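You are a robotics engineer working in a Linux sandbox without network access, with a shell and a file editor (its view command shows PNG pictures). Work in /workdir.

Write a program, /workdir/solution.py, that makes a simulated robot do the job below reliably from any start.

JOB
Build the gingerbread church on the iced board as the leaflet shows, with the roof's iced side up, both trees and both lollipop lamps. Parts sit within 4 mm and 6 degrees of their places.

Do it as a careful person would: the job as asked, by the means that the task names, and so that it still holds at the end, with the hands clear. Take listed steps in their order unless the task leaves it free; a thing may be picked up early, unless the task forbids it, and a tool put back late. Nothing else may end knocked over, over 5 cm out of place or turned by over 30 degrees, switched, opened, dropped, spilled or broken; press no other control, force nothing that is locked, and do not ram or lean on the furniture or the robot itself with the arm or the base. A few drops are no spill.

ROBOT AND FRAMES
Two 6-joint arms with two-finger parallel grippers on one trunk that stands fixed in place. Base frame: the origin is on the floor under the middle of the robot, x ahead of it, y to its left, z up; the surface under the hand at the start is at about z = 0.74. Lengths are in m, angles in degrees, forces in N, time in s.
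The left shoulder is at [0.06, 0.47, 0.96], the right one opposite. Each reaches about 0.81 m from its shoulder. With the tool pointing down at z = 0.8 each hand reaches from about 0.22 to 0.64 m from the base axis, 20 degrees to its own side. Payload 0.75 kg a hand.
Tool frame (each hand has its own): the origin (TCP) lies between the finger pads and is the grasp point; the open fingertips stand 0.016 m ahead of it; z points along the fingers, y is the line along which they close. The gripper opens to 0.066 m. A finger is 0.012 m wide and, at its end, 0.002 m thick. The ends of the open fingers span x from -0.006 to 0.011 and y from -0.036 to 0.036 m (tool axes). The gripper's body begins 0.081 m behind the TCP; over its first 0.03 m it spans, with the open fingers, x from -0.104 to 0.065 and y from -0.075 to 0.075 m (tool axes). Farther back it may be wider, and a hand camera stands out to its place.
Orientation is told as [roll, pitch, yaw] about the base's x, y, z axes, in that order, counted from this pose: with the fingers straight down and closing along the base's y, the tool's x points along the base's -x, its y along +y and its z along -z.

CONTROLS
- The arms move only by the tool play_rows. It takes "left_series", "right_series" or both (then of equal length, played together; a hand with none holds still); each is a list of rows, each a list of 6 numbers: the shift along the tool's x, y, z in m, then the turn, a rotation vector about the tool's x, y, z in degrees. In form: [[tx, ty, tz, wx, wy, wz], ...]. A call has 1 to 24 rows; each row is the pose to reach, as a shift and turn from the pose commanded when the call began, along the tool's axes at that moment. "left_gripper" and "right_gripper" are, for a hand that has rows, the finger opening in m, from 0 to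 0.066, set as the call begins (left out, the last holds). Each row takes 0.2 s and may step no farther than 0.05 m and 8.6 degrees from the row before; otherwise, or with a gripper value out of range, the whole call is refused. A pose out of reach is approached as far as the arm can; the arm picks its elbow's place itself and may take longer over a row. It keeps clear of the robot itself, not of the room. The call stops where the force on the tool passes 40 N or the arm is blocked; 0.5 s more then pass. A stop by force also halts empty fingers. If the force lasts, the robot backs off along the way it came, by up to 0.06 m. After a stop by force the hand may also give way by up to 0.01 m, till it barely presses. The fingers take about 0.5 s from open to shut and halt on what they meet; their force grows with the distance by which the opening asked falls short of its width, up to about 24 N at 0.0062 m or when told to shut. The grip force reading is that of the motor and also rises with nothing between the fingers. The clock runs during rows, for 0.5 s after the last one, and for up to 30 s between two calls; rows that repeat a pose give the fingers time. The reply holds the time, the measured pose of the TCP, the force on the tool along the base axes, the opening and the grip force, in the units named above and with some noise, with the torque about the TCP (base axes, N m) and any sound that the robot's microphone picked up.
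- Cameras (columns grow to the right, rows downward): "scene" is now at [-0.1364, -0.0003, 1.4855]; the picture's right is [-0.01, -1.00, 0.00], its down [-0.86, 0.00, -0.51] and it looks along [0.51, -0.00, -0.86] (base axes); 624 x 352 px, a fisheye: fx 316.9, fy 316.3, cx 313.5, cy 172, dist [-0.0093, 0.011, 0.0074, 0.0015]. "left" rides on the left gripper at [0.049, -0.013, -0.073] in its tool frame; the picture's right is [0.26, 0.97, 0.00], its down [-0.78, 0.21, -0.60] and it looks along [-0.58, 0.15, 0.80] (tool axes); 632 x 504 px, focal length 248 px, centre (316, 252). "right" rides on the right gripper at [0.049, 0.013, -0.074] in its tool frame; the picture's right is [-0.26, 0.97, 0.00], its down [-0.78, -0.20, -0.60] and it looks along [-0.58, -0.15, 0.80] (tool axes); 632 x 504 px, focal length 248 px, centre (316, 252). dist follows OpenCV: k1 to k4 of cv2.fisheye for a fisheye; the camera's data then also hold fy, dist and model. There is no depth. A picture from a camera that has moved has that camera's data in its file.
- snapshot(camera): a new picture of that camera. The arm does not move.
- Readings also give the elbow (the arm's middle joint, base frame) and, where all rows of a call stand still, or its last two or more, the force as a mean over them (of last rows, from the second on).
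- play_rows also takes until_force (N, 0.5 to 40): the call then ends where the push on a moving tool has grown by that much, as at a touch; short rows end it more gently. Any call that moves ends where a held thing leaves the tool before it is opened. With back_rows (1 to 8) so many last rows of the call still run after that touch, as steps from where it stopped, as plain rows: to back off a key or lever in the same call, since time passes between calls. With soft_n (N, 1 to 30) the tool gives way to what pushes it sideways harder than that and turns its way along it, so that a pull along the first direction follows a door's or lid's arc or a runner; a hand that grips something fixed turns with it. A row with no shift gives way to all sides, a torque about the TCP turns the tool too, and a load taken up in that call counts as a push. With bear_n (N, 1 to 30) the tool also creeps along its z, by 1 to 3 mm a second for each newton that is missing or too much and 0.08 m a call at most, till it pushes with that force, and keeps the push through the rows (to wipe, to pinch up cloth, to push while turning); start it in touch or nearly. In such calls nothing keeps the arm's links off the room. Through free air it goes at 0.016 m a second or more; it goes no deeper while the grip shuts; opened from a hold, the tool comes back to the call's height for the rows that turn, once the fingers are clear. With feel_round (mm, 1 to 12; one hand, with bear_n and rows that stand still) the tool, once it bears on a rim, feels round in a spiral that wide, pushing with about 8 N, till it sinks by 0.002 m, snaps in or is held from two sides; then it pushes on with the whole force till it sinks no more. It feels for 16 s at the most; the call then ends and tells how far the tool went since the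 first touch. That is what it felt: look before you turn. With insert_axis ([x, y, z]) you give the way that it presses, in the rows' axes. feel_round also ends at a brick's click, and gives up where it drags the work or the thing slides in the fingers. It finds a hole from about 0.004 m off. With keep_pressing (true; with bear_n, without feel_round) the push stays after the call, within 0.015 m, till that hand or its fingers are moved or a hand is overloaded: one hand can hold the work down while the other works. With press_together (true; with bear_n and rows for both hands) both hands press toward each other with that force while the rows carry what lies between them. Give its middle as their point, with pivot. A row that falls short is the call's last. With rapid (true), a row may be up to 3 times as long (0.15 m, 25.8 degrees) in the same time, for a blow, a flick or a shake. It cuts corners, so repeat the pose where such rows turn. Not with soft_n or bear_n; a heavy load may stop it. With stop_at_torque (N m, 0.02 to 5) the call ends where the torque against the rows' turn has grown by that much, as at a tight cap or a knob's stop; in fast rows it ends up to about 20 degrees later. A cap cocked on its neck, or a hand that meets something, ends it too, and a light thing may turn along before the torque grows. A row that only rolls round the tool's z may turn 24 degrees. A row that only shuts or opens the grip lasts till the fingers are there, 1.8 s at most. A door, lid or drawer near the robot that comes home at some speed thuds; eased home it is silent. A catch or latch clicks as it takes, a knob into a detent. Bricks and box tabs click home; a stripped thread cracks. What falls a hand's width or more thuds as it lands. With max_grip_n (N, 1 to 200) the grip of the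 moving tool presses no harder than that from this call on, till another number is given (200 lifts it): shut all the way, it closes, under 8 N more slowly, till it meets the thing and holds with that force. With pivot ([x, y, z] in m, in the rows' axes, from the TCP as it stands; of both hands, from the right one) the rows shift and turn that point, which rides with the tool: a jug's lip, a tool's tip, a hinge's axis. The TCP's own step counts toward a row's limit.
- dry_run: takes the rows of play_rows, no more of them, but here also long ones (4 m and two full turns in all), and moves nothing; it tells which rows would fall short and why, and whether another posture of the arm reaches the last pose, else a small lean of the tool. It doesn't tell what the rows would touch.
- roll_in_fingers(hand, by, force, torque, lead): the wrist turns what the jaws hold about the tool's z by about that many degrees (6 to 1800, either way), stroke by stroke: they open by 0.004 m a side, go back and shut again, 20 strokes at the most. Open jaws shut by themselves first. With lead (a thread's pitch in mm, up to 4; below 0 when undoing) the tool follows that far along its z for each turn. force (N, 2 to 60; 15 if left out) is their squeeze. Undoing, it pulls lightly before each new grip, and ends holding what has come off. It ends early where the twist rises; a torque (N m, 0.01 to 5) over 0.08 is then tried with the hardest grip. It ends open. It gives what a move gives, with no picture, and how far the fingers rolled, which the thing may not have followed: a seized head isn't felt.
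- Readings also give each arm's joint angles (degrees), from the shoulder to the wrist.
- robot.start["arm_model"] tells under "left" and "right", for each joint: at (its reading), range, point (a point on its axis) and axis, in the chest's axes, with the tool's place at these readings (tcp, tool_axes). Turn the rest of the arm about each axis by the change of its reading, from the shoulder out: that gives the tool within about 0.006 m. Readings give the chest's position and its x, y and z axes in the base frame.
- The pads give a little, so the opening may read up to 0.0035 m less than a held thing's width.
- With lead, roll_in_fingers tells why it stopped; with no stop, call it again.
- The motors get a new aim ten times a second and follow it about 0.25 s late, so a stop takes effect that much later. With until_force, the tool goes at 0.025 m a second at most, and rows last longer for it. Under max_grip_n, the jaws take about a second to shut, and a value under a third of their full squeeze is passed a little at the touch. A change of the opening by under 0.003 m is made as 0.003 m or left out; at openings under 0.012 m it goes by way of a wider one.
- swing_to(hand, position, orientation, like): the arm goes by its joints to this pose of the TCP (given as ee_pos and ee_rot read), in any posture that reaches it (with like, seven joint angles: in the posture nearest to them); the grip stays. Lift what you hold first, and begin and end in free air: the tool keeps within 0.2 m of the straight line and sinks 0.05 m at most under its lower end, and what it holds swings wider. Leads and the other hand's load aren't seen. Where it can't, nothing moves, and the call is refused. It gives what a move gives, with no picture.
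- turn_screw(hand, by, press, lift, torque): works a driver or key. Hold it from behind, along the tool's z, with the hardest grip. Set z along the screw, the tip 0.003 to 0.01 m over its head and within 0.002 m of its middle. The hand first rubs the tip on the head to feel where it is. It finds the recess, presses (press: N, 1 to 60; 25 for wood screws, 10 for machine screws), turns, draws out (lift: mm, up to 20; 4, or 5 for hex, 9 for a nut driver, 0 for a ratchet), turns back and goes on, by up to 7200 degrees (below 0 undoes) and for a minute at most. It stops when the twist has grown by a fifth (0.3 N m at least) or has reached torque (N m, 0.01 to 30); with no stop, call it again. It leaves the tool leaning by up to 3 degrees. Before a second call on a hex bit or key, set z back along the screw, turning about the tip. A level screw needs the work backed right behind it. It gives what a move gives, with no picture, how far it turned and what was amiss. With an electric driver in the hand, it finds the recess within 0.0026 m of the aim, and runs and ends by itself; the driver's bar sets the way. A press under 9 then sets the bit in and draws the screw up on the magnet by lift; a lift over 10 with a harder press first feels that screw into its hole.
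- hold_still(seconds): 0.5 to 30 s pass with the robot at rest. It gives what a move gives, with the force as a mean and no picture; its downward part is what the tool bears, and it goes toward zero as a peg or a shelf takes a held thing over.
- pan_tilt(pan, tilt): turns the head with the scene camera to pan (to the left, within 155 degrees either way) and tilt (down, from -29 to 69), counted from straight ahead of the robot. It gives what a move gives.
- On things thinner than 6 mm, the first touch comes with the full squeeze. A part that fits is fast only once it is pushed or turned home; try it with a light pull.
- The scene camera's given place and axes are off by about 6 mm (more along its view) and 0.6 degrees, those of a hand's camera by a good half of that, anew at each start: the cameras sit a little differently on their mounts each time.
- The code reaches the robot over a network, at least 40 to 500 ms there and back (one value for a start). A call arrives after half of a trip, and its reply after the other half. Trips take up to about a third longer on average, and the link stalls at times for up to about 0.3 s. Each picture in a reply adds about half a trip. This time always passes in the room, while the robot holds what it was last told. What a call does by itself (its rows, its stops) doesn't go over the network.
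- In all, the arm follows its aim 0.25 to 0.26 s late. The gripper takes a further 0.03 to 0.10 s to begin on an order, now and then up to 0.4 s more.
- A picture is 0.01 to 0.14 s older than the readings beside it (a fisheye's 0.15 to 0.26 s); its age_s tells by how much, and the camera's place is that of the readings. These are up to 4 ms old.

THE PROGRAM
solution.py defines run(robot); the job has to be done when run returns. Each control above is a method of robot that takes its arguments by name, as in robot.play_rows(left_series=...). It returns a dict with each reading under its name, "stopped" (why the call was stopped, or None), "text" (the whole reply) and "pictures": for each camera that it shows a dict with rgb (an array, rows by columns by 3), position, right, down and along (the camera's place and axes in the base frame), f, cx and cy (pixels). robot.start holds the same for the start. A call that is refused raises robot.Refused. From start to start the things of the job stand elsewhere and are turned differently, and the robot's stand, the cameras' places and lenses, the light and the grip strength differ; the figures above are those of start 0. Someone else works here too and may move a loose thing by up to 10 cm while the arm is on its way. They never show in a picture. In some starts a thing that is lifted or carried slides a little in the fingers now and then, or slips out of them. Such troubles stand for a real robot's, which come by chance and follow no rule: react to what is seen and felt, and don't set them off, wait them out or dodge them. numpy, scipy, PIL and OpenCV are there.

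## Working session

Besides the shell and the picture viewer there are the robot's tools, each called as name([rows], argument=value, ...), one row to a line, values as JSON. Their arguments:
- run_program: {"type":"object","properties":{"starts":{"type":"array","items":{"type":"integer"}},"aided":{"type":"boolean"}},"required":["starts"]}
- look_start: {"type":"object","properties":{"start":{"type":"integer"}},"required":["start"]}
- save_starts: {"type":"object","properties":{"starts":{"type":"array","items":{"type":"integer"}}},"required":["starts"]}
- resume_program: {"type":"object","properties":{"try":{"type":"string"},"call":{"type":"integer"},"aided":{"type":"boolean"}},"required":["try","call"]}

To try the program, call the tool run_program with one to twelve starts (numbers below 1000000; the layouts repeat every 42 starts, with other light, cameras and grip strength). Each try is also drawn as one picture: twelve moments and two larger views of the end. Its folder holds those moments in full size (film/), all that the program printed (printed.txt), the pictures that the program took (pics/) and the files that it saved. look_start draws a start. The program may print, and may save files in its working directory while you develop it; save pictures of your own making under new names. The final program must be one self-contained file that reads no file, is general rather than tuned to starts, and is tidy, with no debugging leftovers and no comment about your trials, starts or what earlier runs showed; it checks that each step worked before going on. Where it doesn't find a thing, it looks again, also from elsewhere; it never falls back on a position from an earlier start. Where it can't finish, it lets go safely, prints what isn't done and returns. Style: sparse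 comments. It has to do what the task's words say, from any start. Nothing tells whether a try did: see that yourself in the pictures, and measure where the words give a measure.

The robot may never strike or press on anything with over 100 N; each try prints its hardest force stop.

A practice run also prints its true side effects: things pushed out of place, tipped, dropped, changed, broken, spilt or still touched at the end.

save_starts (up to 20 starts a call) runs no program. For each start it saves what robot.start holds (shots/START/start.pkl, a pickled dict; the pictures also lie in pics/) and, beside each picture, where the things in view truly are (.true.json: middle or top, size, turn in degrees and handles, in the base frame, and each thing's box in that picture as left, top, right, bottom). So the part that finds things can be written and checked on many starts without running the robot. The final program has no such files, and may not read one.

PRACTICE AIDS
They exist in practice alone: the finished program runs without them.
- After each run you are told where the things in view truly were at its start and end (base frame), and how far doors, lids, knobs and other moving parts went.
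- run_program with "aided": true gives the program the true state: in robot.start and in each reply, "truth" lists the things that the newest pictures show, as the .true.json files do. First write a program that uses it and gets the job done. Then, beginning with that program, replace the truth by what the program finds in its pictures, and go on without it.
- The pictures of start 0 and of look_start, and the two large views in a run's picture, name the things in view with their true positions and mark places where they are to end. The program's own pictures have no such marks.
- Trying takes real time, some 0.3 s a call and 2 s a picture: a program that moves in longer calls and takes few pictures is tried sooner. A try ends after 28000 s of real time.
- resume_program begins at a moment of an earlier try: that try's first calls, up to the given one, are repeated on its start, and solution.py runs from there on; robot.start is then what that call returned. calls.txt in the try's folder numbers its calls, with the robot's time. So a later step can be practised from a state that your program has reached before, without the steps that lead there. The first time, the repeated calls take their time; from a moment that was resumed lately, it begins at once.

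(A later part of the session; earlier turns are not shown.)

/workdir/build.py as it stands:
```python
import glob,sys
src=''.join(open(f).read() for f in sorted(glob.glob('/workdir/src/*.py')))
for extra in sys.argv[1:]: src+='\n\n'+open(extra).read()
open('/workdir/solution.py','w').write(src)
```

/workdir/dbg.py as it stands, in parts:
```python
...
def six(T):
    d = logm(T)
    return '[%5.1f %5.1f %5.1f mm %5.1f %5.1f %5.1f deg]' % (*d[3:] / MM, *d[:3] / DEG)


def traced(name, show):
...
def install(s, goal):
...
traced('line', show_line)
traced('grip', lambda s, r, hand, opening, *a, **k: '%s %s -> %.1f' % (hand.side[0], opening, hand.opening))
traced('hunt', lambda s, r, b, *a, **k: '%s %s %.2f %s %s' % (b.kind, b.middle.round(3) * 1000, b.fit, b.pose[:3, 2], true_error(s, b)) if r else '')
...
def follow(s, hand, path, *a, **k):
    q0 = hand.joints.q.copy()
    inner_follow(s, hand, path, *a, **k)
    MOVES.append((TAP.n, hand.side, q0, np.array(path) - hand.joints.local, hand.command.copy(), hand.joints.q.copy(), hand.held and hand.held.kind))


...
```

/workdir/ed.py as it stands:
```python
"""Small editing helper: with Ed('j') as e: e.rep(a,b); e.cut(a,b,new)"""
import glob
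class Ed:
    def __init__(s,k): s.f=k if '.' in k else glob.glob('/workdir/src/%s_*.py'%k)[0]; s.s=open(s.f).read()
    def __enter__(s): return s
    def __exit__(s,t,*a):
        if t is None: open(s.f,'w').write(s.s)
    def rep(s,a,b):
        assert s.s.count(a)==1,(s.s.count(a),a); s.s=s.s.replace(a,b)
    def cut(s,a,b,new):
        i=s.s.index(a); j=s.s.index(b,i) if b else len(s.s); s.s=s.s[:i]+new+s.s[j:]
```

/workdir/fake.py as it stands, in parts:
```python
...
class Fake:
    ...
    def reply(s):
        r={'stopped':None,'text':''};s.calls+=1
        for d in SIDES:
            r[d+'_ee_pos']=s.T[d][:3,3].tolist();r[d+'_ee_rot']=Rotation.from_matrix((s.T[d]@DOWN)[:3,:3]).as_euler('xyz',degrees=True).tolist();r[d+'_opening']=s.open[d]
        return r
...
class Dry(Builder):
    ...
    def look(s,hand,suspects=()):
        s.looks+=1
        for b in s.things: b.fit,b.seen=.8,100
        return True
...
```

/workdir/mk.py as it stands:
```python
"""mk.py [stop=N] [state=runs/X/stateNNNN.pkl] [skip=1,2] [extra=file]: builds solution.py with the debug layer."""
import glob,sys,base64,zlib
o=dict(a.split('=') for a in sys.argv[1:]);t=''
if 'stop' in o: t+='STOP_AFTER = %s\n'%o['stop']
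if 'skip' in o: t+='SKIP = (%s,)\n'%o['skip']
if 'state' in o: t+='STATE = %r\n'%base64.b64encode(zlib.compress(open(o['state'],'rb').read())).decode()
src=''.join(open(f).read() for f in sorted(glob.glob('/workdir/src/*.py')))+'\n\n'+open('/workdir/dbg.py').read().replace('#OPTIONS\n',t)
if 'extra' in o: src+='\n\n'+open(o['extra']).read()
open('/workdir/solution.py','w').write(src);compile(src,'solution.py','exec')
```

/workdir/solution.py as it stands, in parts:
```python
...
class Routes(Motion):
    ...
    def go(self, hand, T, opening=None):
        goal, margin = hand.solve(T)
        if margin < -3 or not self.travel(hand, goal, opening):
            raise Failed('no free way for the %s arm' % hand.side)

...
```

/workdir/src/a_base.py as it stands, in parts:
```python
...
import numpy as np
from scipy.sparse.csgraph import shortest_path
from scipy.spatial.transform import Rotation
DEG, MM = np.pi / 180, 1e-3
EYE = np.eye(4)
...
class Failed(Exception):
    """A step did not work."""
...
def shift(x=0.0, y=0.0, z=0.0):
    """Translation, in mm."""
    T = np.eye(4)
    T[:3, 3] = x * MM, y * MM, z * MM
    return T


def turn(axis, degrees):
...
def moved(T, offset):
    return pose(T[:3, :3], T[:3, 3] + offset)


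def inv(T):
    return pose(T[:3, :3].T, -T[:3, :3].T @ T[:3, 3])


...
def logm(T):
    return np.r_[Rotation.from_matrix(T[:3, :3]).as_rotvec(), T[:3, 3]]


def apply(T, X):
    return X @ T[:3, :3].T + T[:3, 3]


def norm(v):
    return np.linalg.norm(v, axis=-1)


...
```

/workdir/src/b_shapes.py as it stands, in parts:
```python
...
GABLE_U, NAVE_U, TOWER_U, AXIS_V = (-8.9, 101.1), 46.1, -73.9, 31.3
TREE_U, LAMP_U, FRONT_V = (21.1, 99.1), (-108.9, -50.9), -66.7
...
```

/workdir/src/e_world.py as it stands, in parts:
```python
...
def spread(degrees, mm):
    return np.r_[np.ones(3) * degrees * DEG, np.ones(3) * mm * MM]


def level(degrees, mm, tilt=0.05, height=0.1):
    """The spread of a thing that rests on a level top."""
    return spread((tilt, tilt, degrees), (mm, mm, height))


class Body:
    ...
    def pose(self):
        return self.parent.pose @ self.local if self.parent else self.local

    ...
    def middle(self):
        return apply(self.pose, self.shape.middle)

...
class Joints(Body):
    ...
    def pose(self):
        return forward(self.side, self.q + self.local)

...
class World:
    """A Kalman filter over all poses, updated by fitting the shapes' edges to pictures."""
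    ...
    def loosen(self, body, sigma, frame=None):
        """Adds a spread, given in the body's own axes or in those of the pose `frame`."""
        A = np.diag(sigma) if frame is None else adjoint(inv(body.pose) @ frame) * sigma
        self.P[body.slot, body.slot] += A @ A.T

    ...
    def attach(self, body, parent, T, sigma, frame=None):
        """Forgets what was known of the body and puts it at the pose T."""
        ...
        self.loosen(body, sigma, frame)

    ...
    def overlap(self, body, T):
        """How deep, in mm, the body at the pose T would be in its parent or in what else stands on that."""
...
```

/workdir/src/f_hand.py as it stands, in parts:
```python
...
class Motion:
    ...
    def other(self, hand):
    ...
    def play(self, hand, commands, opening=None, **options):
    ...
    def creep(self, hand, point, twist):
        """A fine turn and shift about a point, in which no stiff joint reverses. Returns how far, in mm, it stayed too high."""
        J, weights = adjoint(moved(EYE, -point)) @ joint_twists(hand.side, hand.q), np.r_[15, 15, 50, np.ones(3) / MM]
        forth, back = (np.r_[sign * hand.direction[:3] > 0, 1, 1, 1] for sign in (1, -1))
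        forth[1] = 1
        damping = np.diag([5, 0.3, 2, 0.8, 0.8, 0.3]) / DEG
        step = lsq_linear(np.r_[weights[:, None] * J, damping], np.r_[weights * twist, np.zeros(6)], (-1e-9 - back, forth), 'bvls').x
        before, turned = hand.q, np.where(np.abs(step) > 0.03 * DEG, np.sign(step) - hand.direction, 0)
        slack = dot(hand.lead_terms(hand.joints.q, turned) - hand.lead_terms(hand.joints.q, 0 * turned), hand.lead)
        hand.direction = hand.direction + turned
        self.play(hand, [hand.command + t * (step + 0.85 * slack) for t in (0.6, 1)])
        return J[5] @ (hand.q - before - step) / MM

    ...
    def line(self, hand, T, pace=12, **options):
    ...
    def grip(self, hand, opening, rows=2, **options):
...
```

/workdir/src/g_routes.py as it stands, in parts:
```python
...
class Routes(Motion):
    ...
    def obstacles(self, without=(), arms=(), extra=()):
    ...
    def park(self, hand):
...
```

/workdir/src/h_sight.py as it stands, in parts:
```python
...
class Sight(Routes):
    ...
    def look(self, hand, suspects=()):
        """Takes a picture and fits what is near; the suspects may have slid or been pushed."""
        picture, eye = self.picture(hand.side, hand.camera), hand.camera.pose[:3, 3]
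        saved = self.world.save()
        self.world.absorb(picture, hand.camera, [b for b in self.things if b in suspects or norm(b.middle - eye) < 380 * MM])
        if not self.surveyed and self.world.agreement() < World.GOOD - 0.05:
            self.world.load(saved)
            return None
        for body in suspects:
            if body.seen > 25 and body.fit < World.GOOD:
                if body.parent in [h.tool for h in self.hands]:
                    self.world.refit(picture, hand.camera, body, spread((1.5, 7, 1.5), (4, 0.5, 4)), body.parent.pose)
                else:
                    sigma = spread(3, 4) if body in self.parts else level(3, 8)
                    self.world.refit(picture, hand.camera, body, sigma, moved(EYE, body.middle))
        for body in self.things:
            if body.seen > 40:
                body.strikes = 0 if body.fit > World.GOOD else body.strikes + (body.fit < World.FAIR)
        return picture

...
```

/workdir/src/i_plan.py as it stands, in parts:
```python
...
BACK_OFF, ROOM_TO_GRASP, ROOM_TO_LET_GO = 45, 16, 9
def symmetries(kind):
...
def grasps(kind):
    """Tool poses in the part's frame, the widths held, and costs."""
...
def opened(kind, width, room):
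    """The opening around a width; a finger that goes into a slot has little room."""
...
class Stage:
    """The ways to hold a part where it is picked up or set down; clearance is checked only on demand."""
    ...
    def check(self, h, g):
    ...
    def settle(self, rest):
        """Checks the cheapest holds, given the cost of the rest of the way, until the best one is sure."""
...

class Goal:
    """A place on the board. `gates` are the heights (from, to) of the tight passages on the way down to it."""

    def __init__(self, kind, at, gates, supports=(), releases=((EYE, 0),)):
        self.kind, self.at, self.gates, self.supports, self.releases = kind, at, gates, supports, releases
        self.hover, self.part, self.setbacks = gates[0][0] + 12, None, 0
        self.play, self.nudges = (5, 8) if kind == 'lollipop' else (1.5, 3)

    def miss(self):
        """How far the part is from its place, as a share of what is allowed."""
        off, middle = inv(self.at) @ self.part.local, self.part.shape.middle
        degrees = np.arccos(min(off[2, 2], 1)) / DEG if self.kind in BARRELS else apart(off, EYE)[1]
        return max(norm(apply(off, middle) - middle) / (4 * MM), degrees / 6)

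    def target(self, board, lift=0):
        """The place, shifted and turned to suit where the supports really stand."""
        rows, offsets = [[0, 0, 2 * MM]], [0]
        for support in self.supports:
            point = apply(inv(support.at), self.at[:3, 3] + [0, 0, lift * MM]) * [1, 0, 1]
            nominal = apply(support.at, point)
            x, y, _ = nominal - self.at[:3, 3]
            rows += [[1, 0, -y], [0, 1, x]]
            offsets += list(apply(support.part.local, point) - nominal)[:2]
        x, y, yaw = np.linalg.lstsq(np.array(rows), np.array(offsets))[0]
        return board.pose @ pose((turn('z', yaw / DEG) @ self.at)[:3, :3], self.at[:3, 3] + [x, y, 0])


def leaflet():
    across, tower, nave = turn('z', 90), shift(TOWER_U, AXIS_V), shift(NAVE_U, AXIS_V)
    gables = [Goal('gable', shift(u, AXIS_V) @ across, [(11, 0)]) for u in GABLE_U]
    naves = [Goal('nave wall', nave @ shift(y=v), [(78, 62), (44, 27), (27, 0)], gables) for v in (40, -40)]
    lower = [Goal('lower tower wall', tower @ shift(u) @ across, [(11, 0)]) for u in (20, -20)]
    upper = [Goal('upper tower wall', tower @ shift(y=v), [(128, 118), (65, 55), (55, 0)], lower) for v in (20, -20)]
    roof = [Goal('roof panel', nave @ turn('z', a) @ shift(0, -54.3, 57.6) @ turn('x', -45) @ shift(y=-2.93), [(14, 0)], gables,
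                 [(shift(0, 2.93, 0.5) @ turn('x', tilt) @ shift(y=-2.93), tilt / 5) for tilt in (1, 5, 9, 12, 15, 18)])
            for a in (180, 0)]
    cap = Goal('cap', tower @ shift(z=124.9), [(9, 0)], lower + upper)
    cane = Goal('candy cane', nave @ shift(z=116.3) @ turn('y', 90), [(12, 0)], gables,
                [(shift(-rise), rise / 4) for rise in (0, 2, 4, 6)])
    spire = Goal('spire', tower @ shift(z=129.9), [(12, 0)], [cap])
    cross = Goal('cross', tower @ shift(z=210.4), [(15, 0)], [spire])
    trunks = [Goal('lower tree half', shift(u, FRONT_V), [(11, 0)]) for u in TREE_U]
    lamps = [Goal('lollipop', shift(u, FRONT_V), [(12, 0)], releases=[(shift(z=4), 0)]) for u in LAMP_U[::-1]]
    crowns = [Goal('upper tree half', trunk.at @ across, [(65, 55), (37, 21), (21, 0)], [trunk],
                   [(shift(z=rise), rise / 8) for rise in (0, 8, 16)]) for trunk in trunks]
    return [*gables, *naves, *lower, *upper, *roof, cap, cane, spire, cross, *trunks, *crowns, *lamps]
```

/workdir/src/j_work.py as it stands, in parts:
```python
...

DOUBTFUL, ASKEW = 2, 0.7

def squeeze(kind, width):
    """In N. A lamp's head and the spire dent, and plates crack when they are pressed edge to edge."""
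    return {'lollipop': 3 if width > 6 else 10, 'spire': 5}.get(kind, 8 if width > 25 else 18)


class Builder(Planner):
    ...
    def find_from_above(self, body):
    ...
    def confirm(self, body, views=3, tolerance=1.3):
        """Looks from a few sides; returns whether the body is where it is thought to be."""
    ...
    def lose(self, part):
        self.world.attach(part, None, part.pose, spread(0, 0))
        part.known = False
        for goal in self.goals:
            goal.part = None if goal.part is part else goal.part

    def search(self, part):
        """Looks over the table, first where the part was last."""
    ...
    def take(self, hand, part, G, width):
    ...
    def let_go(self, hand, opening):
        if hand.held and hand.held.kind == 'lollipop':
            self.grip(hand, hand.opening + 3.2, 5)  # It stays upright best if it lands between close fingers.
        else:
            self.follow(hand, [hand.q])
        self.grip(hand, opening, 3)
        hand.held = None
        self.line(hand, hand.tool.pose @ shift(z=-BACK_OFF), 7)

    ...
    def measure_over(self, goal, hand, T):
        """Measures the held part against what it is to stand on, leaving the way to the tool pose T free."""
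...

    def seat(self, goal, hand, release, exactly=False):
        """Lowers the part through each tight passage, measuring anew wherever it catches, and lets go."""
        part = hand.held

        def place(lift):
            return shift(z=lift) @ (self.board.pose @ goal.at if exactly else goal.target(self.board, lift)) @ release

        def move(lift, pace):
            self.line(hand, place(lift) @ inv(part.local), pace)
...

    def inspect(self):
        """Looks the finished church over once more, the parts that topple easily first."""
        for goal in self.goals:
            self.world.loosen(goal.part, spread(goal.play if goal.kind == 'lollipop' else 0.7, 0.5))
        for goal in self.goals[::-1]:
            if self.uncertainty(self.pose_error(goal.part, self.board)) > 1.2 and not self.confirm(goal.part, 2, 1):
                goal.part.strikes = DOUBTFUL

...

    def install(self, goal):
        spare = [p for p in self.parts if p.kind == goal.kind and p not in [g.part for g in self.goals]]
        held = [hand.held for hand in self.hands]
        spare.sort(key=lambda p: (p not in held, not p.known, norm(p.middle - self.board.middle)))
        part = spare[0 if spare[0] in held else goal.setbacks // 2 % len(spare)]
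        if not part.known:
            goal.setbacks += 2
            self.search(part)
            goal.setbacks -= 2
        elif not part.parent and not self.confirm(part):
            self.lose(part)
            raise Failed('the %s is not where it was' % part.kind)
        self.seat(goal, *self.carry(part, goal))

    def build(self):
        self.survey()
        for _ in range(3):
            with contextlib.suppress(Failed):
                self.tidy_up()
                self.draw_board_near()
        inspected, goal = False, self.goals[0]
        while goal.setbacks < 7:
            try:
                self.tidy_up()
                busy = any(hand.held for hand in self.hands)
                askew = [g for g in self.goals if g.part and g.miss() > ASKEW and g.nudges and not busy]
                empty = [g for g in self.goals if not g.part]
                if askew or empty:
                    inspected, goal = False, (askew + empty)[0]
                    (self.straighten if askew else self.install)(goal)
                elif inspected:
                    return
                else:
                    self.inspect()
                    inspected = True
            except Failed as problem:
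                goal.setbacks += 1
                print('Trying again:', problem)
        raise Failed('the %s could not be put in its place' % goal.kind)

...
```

```bash
cd /workdir && cat > tmp/e6.py <<'EOF'
import sys; sys.path.insert(0,'/workdir')
from ed import Ed
with Ed('a') as e:
    e.rep("from scipy.sparse.csgraph", "from scipy.optimize import lsq_linear\nfrom scipy.sparse.csgraph")
with Ed('f') as e:
    e.rep("""        self.play(hand, [hand.command + t * (step + 0.85 * slack) for t in (0.6, 1)])
""", """        rows = 2 + int(norm(twist[3:]) / (2 * MM))
        self.play(hand, [hand.command + (k + 1) / rows * step + 0.85 * slack * min(0.6 + k, 1) for k in range(rows)])
""")
with Ed('i') as e:
    e.cut("class Goal:", "    def miss(self):", '''class Goal:
    """A place on the board. `gates` are the heights (top, bottom) between which the way down to it is tight."""

    def __init__(self, kind, at, gates, supports=(), releases=((EYE, 0),)):
        self.kind, self.at, self.gates, self.supports, self.releases = kind, at, gates, supports, releases
        self.hover, self.part, self.setbacks = gates[0][0] + 14, None, 0
        self.play, self.nudges, self.askew = (5, 8, 0.7) if kind == 'lollipop' else (0.8, 3, 0.9)

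    def gate(self, height):
        """The top of the next tight passage, or of the one that the part is in."""
        return next(top for top, bottom in self.gates if height > bottom - 3.5 or not bottom)

''')
    e.cut("    gables = [Goal(", "    return [*gables", '''    gables = [Goal('gable', shift(u, AXIS_V) @ across, [(8, 0)]) for u in GABLE_U]
    naves = [Goal('nave wall', nave @ shift(y=v), [(76, 68), (41, 33), (0, 0)], gables) for v in (40, -40)]
    lower = [Goal('lower tower wall', tower @ shift(u) @ across, [(8, 0)]) for u in (20, -20)]
    upper = [Goal('upper tower wall', tower @ shift(y=v), [(125, 125), (62, 62), (0, 0)], lower) for v in (20, -20)]
    roof = [Goal('roof panel', nave @ turn('z', a) @ shift(0, -54.3, 57.6) @ turn('x', -45) @ shift(y=-2.93), [(7, 0)], gables,
                 [(shift(0, 2.93, 0.5) @ turn('x', tilt) @ shift(y=-2.93), tilt / 5) for tilt in (1, 5, 9, 12, 15, 18)])
            for a in (180, 0)]
    cap = Goal('cap', tower @ shift(z=125.4), [(6, 0)], lower + upper)
    cane = Goal('candy cane', nave @ shift(z=115.5) @ turn('y', 90), [(4, 0)], gables,
                [(shift(-rise), rise / 4) for rise in (0, 2, 4, 6)])
    spire = Goal('spire', tower @ shift(z=130.7), [(8, 0)], [cap])
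    cross = Goal('cross', tower @ shift(z=211.5), [(12, 0)], [spire])
    trunks = [Goal('lower tree half', shift(u, FRONT_V), [(8, 0)]) for u in TREE_U]
    lamps = [Goal('lollipop', shift(u, FRONT_V), [(10, 0)], releases=[(shift(z=3.2), 0)]) for u in LAMP_U[::-1]]
    crowns = [Goal('upper tree half', trunk.at @ across, [(62, 62), (34, 27), (0, 0)], [trunk],
                   [(shift(z=rise), rise / 8) for rise in (0, 8, 16)]) for trunk in trunks]
''')
with Ed('j') as e:
    e.rep("DOUBTFUL, ASKEW = 2, 0.7", "DOUBTFUL = 2")
    e.rep("8 if width > 25 else 18)", "8 if width > 25 else 18 if width > 6 else 24)")
    e.rep("""        else:
            self.follow(hand, [hand.q])
        self.grip(hand, opening, 3)""", """        self.grip(hand, opening, 3)""")
    e.cut("    def seat(self", "    def inspect(self)", '''    def glance(self, goal, hand):
        """The other hand looks again, from where it is, at the held part and what it is to stand on."""
        self.world.loosen(hand.held, spread((0.1, 1, 0.1), (0.5, 0.03, 0.5)), hand.tool.pose)
        self.look(self.other(hand), [hand.held] + [g.part for g in goal.supports])

    def lower(self, goal, hand, place):
        """Creeps down, lining the part up above each tight passage, until it is down or catches."""
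        part, lag, waits = hand.held, 0, {}
        while (height := (part.pose - place(0))[2, 3] / MM) > -0.7 and lag < 2.2:
            top = goal.gate(height)
            if height < top + 5.5 and top not in waits:
                self.glance(goal, hand)
                waits[top] = 0
                continue
            point = part.pose[:3, 3] + [0, 0, top * MM / 3]
            off = logm(moved(place(height), -point) @ inv(moved(part.pose, -point)))
            off[5] = -np.clip(height - top - 4.5, 1.4, 6) * MM
            if top + 1.2 < height < top + 4.5 and norm(off * [12, 12, 30, 1 / MM, 1 / MM, 0]) > 0.4 + 0.05 * waits[top]:
                waits[top] += 1
                off[5] = -0.15 * MM
            lag = lag * (height < top + 2) + self.creep(hand, point, off * [0.5, 0.5, 0.7, 0.8, 0.8, 1])

    def seat(self, goal, hand, release):
        """Lowers the part into its place, measuring anew wherever it catches, and lets go."""
        part, aim = hand.held, np.zeros(2)

        def place(lift):
            return shift(*aim, lift) @ goal.target(self.board, lift) @ release

        def height():
            return (part.pose - place(0))[2, 3] / MM

        def rise(to):
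            self.line(hand, shift(z=max(to - height(), 0)) @ hand.tool.pose, 4)

        def measure():
            self.world.loosen(self.board, level(0.1, 0.4))
            for support in goal.supports:
                self.world.loosen(support.part, spread(0.4, 0.3))
            self.measure_over(goal, hand, place(0) @ inv(part.local))

        def landed(check):
            if height() < 3:
                check()
            return (apply(part.pose, part.shape.corners) - apply(place(0), part.shape.corners))[:, 2].max() < 2 * MM

        try:
            for attempt in range(8):
                top = goal.gate(height())
                if attempt or height() < top + 7:
                    rise(top + 11)
                    measure()
                aim = 0.15 * attempt * self.rng.uniform(-1, 1, 2)
                self.line(hand, place(top + 4.5) @ inv(part.local), 4)
                self.lower(goal, hand, place)
                if landed(lambda: self.glance(goal, hand)) or landed(measure):
                    break
            else:
                raise Failed('the %s does not go in' % part.kind)
        except Failed:
            rise(goal.hover)
            raise
        self.leave(goal, hand)

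    def leave(self, goal, hand):
        """Lets go of the part in its place and looks at what it and its supports do."""
        part, world, supports = hand.held, self.world, [g.part for g in goal.supports]
        world.attach(part, self.board, goal.target(self.board), spread(goal.play, 0.8))
        goal.part = part
        self.let_go(hand, opened(part.kind, hand.width, ROOM_TO_LET_GO))
        world.loosen(self.board, level(0.1, 0.3))
        for support in supports:
            world.loosen(support, spread((1, 0.3, 0.3), 0.3))
        fits = []
        for looker in (self.other(hand), hand):
            self.look(looker, [part, *supports])
            fits += [part.fit] if part.seen > 25 else []
        if min(fits, default=0) < World.GOOD - 0.05:
            part.strikes = DOUBTFUL

    def buried(self, part):
        """Whether other parts lie on it."""
        return part.parent is self.board and max(self.world.overlap(part, shift(z=z) @ part.pose) for z in (4, 8, 12)) > 1.5

    def straighten(self, goal):
        """Has a close look at a part that seems to stand off, and if it does, puts it in anew."""
        part, (G, widths, costs) = goal.part, grasps(goal.kind)
        goal.nudges -= 1
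        self.world.loosen(part, spread(1.5, 1.5))
        if not self.confirm(part):
            self.lose(part)
        if not goal.part or goal.miss() < goal.askew:
            return
        costs = costs + 0.5 * self.rng.random(len(costs))
        openings = [opened(goal.kind, w, ROOM_TO_LET_GO) for w in widths]
        stage = Stage(self.hands, part.pose @ symmetries(goal.kind), costs, G, widths, openings, goal.gate(0) + 11,
                      self.obstacles([part]))
        if best := stage.settle(0):
            hand = self.hands[best[0]]
            self.park(self.other(hand))
            self.take(hand, part, inv(part.pose) @ stage.chosen[best] @ G[best[1]], widths[best[1]])
            self.seat(goal, hand, goal.releases[0][0])

''')
    e.rep("""        for goal in self.goals:
            self.world.loosen(goal.part, spread(goal.play if goal.kind == 'lollipop' else 0.7, 0.5))
        for goal in self.goals[::-1]:
""", """        goals = [goal for goal in self.goals if not self.buried(goal.part)]
        for goal in goals:
            self.world.loosen(goal.part, spread(goal.play, 0.5))
        for goal in goals[::-1]:
""")
    e.cut("        for body in self.things:\n            if body.known and body.strikes >= DOUBTFUL", "    def install(self", '''        for body in sorted(self.things, key=lambda body: -body.middle[2] if body in self.parts else -9):
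            doubtful = body.known and body.strikes >= DOUBTFUL and body not in [hand.held for hand in self.hands]
            if doubtful and not self.buried(body) and not self.confirm(body):
                if body in self.parts:
                    self.lose(body)
                else:
                    self.find_from_above(body)
                    self.confirm(body)
        for goal in self.goals:
            if goal.part and (goal.part.parent is not self.board or goal.miss() > 3 and not self.buried(goal.part)):
                goal.part = None

''')
    e.rep("askew = [g for g in self.goals if g.part and g.miss() > ASKEW and g.nudges and not busy]",
          "askew = [g for g in self.goals if g.part and g.miss() > g.askew and g.nudges and not busy and not self.buried(g.part)]")
with Ed('dbg.py') as e:
    e.rep("traced('grip',", """def show_creep(s, r, hand, point, twist):
    goal, release = s.now
    B, got = s.board.pose, hand.held.pose @ inv(release)
    want = goal.target(s.board, (got - goal.target(s.board))[2, 3] / MM)
    return 'part %s step %.1f lag %4.1f f %s dir %s' % (six(pose(B[:3, :3].T @ got[:3, :3] @ want[:3, :3].T @ B[:3, :3], B[:3, :3].T @ (got - want)[:3, 3])), twist[5] / MM, r, np.array(s.reply[hand.side + '_ft_force']), ''.join('-0+'[int(d) + 1] for d in hand.direction))


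traced('creep', show_creep)
traced('grip',""")
EOF
python3 tmp/e6.py && python3 build.py && (time python3 fake.py 1) 2>&1 | tail -30; cat fake.py | head -70
```

```text
1 bx 0.439->0.350 by 0.12 L L L L RL RL RL RL noview L L L L(10) R R R R R R L LRL calls 845 rows 6196 66s

real	1m6.922s
user	1m1.207s
sys	0m5.597s
"""Kinematic stand-in for the robot, with vision replaced by the truth: tests planning only."""
from dev import *
import warnings;warnings.simplefilter("ignore")
class Fake:
    class Refused(Exception): pass
    def __init__(s,n):
        s.start=start(n);s.T={d:read_tool(s.start,d) for d in SIDES};s.open={d:.066 for d in SIDES};s.calls=0;s.rows=0;s.width=6
    def reply(s):
        r={'stopped':None,'text':''};s.calls+=1
        for d in SIDES:
            r[d+'_ee_pos']=s.T[d][:3,3].tolist();r[d+'_ee_rot']=Rotation.from_matrix((s.T[d]@DOWN)[:3,:3]).as_euler('xyz',degrees=True).tolist();r[d+'_opening']=s.open[d]
        return r
    def pan_tilt(s,**k): return s.reply()
    def swing_to(s,hand,position,orientation,like):
        s.T[hand]=pose(Rotation.from_euler('xyz',orientation,degrees=True).as_matrix(),position)@DOWN;return s.reply()
    def play_rows(s,**k):
        for d in SIDES:
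            if d+'_series' in k:
                R=np.array(k[d+'_series']);P=[EYE]+[expm(np.r_[r[3:]*DEG,r[:3]]) for r in R];s.rows+=len(R)
                for a,b in zip(P,P[1:]):
                    mm,dg=apart(a,b);assert mm<50 and dg<8.6,(mm,dg)
                s.T[d]=s.T[d]@P[-1]
                if d+'_gripper' in k: s.open[d]=k[d+'_gripper'] or (s.width-2)*MM
        return s.reply()
LAY=pickle.load(open('tmp/loose.pkl','rb')) if os.path.exists('tmp/loose.pkl') else {}
class Dry(Builder):
    def __init__(s,n):
        super().__init__(Fake(n));s.n=n;s.notes=[];s.looks=0
        for h in s.hands: h.lead[:]=0;h.learn=lambda *a:None
    def survey(s):
        L=true_layout(s.n)
        for h in s.hands: s.anchor(h,s.home(h))
        for b in [s.board]+s.trays: s.world.attach(b,None,L[b.kind],level(.3,1))
        for b in s.parts: b.known=b.parent is not None
        for b,T in zip(s.parts[-4:],loose_poses(s.n,L)): s.world.attach(b,None,T,level(1,1))
        s.leaflet_anchor=s.trays[0].pose;s.surveyed=True
    def look(s,hand,suspects=()):
        s.looks+=1
        for b in s.things: b.fit,b.seen=.8,100
        return True
    def watch(s,hand,focus,bodies,error,distances=(140,270),suspects=(),**limits):
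        v=s.viewpoints(hand,focus,distances,3,**limits)
        if not any(s.travel(hand,q,66) for q in v): s.notes.append('noview')
        s.world.P*=1e-3
        return s.look(hand)
    def close_on(s,hand,body,G,width): s.robot.width=width;super().close_on(hand,body,G,width)
    def plan(s,part,goal):
        t=time.time();holds,rel=super().plan(part,goal)
        if part.parent not in [h.tool for h in s.hands]: s.notes.append(''.join(h[0].side[0].upper() for h in holds)+('(%.0f)'%(time.time()-t) if time.time()-t>5 else ''))
        return holds,rel
def rest(kind,R,xy,z0):
    T=R.copy();T[:3,3]=np.r_[xy,z0-apply(R,SHAPES[kind].corners)[:,2].min()];return T
def loose_poses(n,L):
    out=[L['right tray']@shift(-230,-20,6),L['right tray']@shift(-230,-110,0)];rng=np.random.default_rng(n)
    if n%42 in (11,18,20,28,41): out[1]=L['right tray']@rest('spire',turn('z',rng.uniform(0,360))@turn('y',99),[-.23,-.11],0)
    lol=LAY[n%42][:2];out+=lol
    for x in (-145,-210)[:2-len(lol)]: out.append(L['left tray']@shift(x,0,0))
    return out
if __name__=='__main__':
    for n in map(int,sys.argv[1:]):
        t=time.time();B=Dry(n);B.survey();x0=B.board.pose[0,3]
        try:
            B.draw_board_near()
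            for g in B.goals: B.tidy_up();B.install(g)
        except Failed as e: B.notes.append('FAILED '+str(e))
        print(n,'bx %.3f->%.3f by %.2f'%(x0,B.board.pose[0,3],B.board.pose[1,3]),' '.join(B.notes),'calls',B.robot.calls,'rows',B.robot.rows,'%.0fs'%(time.time()-t),flush=True)
```

```bash
cd /workdir && python3 mk.py skip=0,1,2,3 stop=8
```

```text
(no output)
```

run_program(starts=[1,35,3,7], aided=true)

```text
start 1: the program ran to its end; ended at 2928 s after 1115 calls; force stops 0; side effects: church tower b broken; picture: runs/036_start1/film.png
truly, at the start (base frame, m): iced cake board middle [0.439, 0.123, 0.751], turned -90.0 degrees; gingerbread gable middle [0.51, 0.53, 0.804], turned 0.0 degrees; nave wall middle [0.51, 0.396, 0.781], turned 0.0 degrees; roof panel middle [0.34, 0.53, 0.785], turned 0.0 degrees; tower wall middle [0.545, -0.066, 0.81], turned 0.0 degrees; tower wall middle [0.544, -0.2, 0.81], turned 0.0 degrees; cookie tree half middle [0.43, -0.066, 0.779], turned 0.0 degrees; cookie tree half middle [0.429, -0.2, 0.785], turned 0.0 degrees; lollipop middle [0.439, 0.579, 0.749], turned 52.0 degrees; gingerbread gable middle [0.51, 0.464, 0.804], turned 0.0 degrees; nave wall middle [0.51, 0.33, 0.781], turned 0.0 degrees; roof panel middle [0.34, 0.464, 0.785], turned 0.0 degrees; tower wall middle [0.545, -0.132, 0.81], turned 0.0 degrees; tower wall middle [0.544, -0.266, 0.81], turned 0.0 degrees; cookie tree half middle [0.43, -0.132, 0.779], turned 0.0 degrees; cookie tree half middle [0.429, -0.266, 0.785], turned 0.0 degrees
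truly, at the end (base frame, m): iced cake board middle [0.364, 0.121, 0.751], turned -89.0 degrees; gingerbread gable middle [0.51, 0.53, 0.804], turned 0.0 degrees; nave wall middle [0.51, 0.396, 0.781], turned 0.0 degrees; roof panel middle [0.34, 0.53, 0.785], turned 0.0 degrees; tower wall middle [0.394, 0.174, 0.812], turned -174.0 degrees; tower wall middle [0.413, 0.198, 0.812], turned 93.0 degrees; cookie tree half middle [0.43, -0.066, 0.779], turned 0.0 degrees; cookie tree half middle [0.429, -0.2, 0.785], turned 0.0 degrees; lollipop middle [0.439, 0.579, 0.749], turned 52.0 degrees; gingerbread gable middle [0.51, 0.464, 0.804], turned 0.0 degrees; nave wall middle [0.51, 0.33, 0.781], turned 0.0 degrees; roof panel middle [0.34, 0.464, 0.785], turned 0.0 degrees; tower wall middle [0.392, 0.213, 0.812], turned -173.0 degrees; tower wall middle [0.563, 0.092, 0.742], turned -178.0 degrees; cookie tree half middle [0.43, -0.132, 0.779], turned 0.0 degrees; cookie tree half middle [0.429, -0.266, 0.785], turned 0.0 degrees
Trying again: the lower tower wall is not where it was
Trying again: the lower tower wall is not where it was
Trying again: no free way for the right arm
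Trying again: no free way for the right arm
Trying again: no free way for the right arm
Trying again: the lower tower wall is not where it was
Trying again: things do not look as expected around the held upper tower wall
Trying again: things do not look as expected around the held upper tower wall
Trying again: things do not look as expected around the held upper tower wall
Trying again: things do not look as expected around the held upper tower wall
Trying again: the upper tower wall is not where it was
Trying again: things do not look as expected around the held upper tower wall
Trying again: things do not look as expected around the held upper tower wall
Giving up: the upper tower wall could not be put in its place
Not done: lower tower wall sits askew.
Not done: upper tower wall is not in its place.
Not done: roof panel is not in its place.
Not done: roof panel is not in its place.
Not done: cap is not in its place.
Not done: candy cane is not in its place.
Not done: spire is not in its place.
Not done: cross is not in its place.
Not done: lower tree half is not in its place.
Not done: lower tree half is not in its place.
Not done: upper tree half is not in its place.
Not done: upper tree half is not in its place.
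Not done: lollipop is not in its place.
Not done: lollipop is not in its place.
calls 1115 real 2167 s cpu 407

start 35: the program ran to its end; ended at 795 s after 415 calls; force stops 0; side effects: church tower b broken; picture: runs/036_start35/film.png
truly, at the start (base frame, m): iced cake board middle [0.409, 0.14, 0.751], turned -90.0 degrees; gingerbread gable middle [0.46, 0.53, 0.804], turned 0.0 degrees; nave wall middle [0.46, 0.396, 0.781], turned 0.0 degrees; roof panel middle [0.29, 0.53, 0.785], turned 0.0 degrees; tower wall middle [0.482, -0.058, 0.81], turned -1.0 degrees; tower wall middle [0.481, -0.192, 0.81], turned -1.0 degrees; cookie tree half middle [0.367, -0.057, 0.779], turned -1.0 degrees; cookie tree half middle [0.366, -0.191, 0.785], turned -1.0 degrees; lollipop middle [0.25, 0.33, 0.782], turned -90.0 degrees; gingerbread gable middle [0.46, 0.464, 0.804], turned 0.0 degrees; nave wall middle [0.46, 0.33, 0.781], turned 0.0 degrees; roof panel middle [0.29, 0.464, 0.785], turned 0.0 degrees; tower wall middle [0.481, -0.124, 0.81], turned -1.0 degrees; tower wall middle [0.48, -0.258, 0.81], turned -1.0 degrees; cookie tree half middle [0.366, -0.123, 0.779], turned -1.0 degrees; cookie tree half middle [0.365, -0.257, 0.785], turned -1.0 degrees
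truly, at the end (base frame, m): iced cake board middle [0.353, 0.14, 0.751], turned -90.0 degrees; gingerbread gable middle [0.46, 0.53, 0.804], turned 0.0 degrees; nave wall middle [0.46, 0.396, 0.781], turned 0.0 degrees; roof panel middle [0.29, 0.53, 0.785], turned 0.0 degrees; tower wall middle [0.383, 0.195, 0.812], turned -2.0 degrees; tower wall middle [0.402, 0.215, 0.812], turned 88.0 degrees; cookie tree half middle [0.367, -0.057, 0.779], turned -1.0 degrees; cookie tree half middle [0.366, -0.191, 0.785], turned -1.0 degrees; lollipop middle [0.25, 0.33, 0.782], turned -90.0 degrees; gingerbread gable middle [0.46, 0.464, 0.804], turned 0.0 degrees; nave wall middle [0.46, 0.33, 0.781], turned 0.0 degrees; roof panel middle [0.29, 0.464, 0.785], turned 0.0 degrees; tower wall middle [0.383, 0.235, 0.812], turned 179.0 degrees; tower wall middle [0.362, 0.217, 0.812], turned 87.0 degrees; cookie tree half middle [0.366, -0.123, 0.779], turned -1.0 degrees; cookie tree half middle [0.365, -0.257, 0.785], turned -1.0 degrees
calls 415 real 615 s cpu 104

start 3: the program ran to its end; ended at 862 s after 382 calls; force stops 0; side effects: none; picture: runs/036_start3/film.png
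truly, at the start (base frame, m): iced cake board middle [0.405, 0.03, 0.751], turned -90.0 degrees; gingerbread gable middle [0.46, 0.43, 0.804], turned 0.0 degrees; nave wall middle [0.46, 0.296, 0.781], turned 0.0 degrees; roof panel middle [0.29, 0.43, 0.785], turned 0.0 degrees; tower wall middle [0.506, -0.162, 0.81], turned 5.0 degrees; tower wall middle [0.517, -0.296, 0.81], turned 5.0 degrees; cookie tree half middle [0.391, -0.172, 0.779], turned 5.0 degrees; cookie tree half middle [0.402, -0.306, 0.785], turned 5.0 degrees; lollipop middle [0.267, 0.218, 0.757], turned -19.0 degrees; gingerbread gable middle [0.46, 0.364, 0.804], turned 0.0 degrees; nave wall middle [0.46, 0.23, 0.781], turned 0.0 degrees; roof panel middle [0.29, 0.364, 0.785], turned 0.0 degrees; tower wall middle [0.511, -0.228, 0.81], turned 5.0 degrees; tower wall middle [0.523, -0.362, 0.81], turned 5.0 degrees; cookie tree half middle [0.397, -0.238, 0.779], turned 5.0 degrees; cookie tree half middle [0.408, -0.371, 0.785], turned 5.0 degrees
truly, at the end (base frame, m): iced cake board middle [0.361, 0.029, 0.751], turned -90.0 degrees; gingerbread gable middle [0.46, 0.43, 0.804], turned 0.0 degrees; nave wall middle [0.46, 0.296, 0.781], turned 0.0 degrees; roof panel middle [0.29, 0.43, 0.785], turned 0.0 degrees; tower wall middle [0.391, 0.084, 0.812], turned 1.0 degrees; tower wall middle [0.412, 0.103, 0.812], turned -90.0 degrees; cookie tree half middle [0.391, -0.172, 0.779], turned 5.0 degrees; cookie tree half middle [0.402, -0.306, 0.785], turned 5.0 degrees; lollipop middle [0.267, 0.218, 0.757], turned -19.0 degrees; gingerbread gable middle [0.46, 0.364, 0.804], turned 0.0 degrees; nave wall middle [0.46, 0.23, 0.781], turned 0.0 degrees; roof panel middle [0.29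, 0.364, 0.785], turned 0.0 degrees; tower wall middle [0.391, 0.124, 0.812], turned -180.0 degrees; tower wall middle [0.372, 0.103, 0.812], turned -90.0 degrees; cookie tree half middle [0.397, -0.238, 0.779], turned 5.0 degrees; cookie tree half middle [0.408, -0.371, 0.785], turned 5.0 degrees
calls 382 real 685 s cpu 136

start 7: the program ran to its end; ended at 951 s after 479 calls; force stops 0; side effects: none; picture: runs/036_start7/film.png
truly, at the start (base frame, m): iced cake board middle [0.405, 0.13, 0.751], turned -90.0 degrees; gingerbread gable middle [0.46, 0.53, 0.804], turned 0.0 degrees; nave wall middle [0.46, 0.396, 0.781], turned 0.0 degrees; roof panel middle [0.29, 0.53, 0.785], turned 0.0 degrees; tower wall middle [0.492, -0.068, 0.81], turned 4.0 degrees; tower wall middle [0.502, -0.202, 0.81], turned 4.0 degrees; cookie tree half middle [0.377, -0.076, 0.779], turned 4.0 degrees; cookie tree half middle [0.387, -0.21, 0.785], turned 4.0 degrees; lollipop middle [0.282, 0.341, 0.757], turned 164.0 degrees; gingerbread gable middle [0.46, 0.464, 0.804], turned 0.0 degrees; nave wall middle [0.46, 0.33, 0.781], turned 0.0 degrees; roof panel middle [0.29, 0.464, 0.785], turned 0.0 degrees; tower wall middle [0.497, -0.134, 0.81], turned 4.0 degrees; tower wall middle [0.507, -0.267, 0.81], turned 4.0 degrees; cookie tree half middle [0.382, -0.142, 0.779], turned 4.0 degrees; cookie tree half middle [0.392, -0.276, 0.785], turned 4.0 degrees
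truly, at the end (base frame, m): iced cake board middle [0.356, 0.13, 0.751], turned -91.0 degrees; gingerbread gable middle [0.46, 0.53, 0.804], turned 0.0 degrees; nave wall middle [0.46, 0.396, 0.781], turned 0.0 degrees; roof panel middle [0.29, 0.53, 0.785], turned 0.0 degrees; tower wall middle [0.386, 0.182, 0.812], turned -178.0 degrees; tower wall middle [0.407, 0.204, 0.812], turned 89.0 degrees; cookie tree half middle [0.377, -0.076, 0.779], turned 4.0 degrees; cookie tree half middle [0.387, -0.21, 0.785], turned 4.0 degrees; lollipop middle [0.282, 0.341, 0.757], turned 164.0 degrees; gingerbread gable middle [0.46, 0.464, 0.804], turned 0.0 degrees; nave wall middle [0.46, 0.33, 0.781], turned 0.0 degrees; roof panel middle [0.29, 0.464, 0.785], turned 0.0 degrees; tower wall middle [0.387, 0.224, 0.812], turned -178.0 degrees; tower wall middle [0.367, 0.202, 0.812], turned -90.0 degrees; cookie tree half middle [0.382, -0.142, 0.779], turned 4.0 degrees; cookie tree half middle [0.392, -0.276, 0.785], turned 4.0 degrees
Trying again: things do not look as expected around the held upper tower wall
calls 479 real 758 s cpu 127
```

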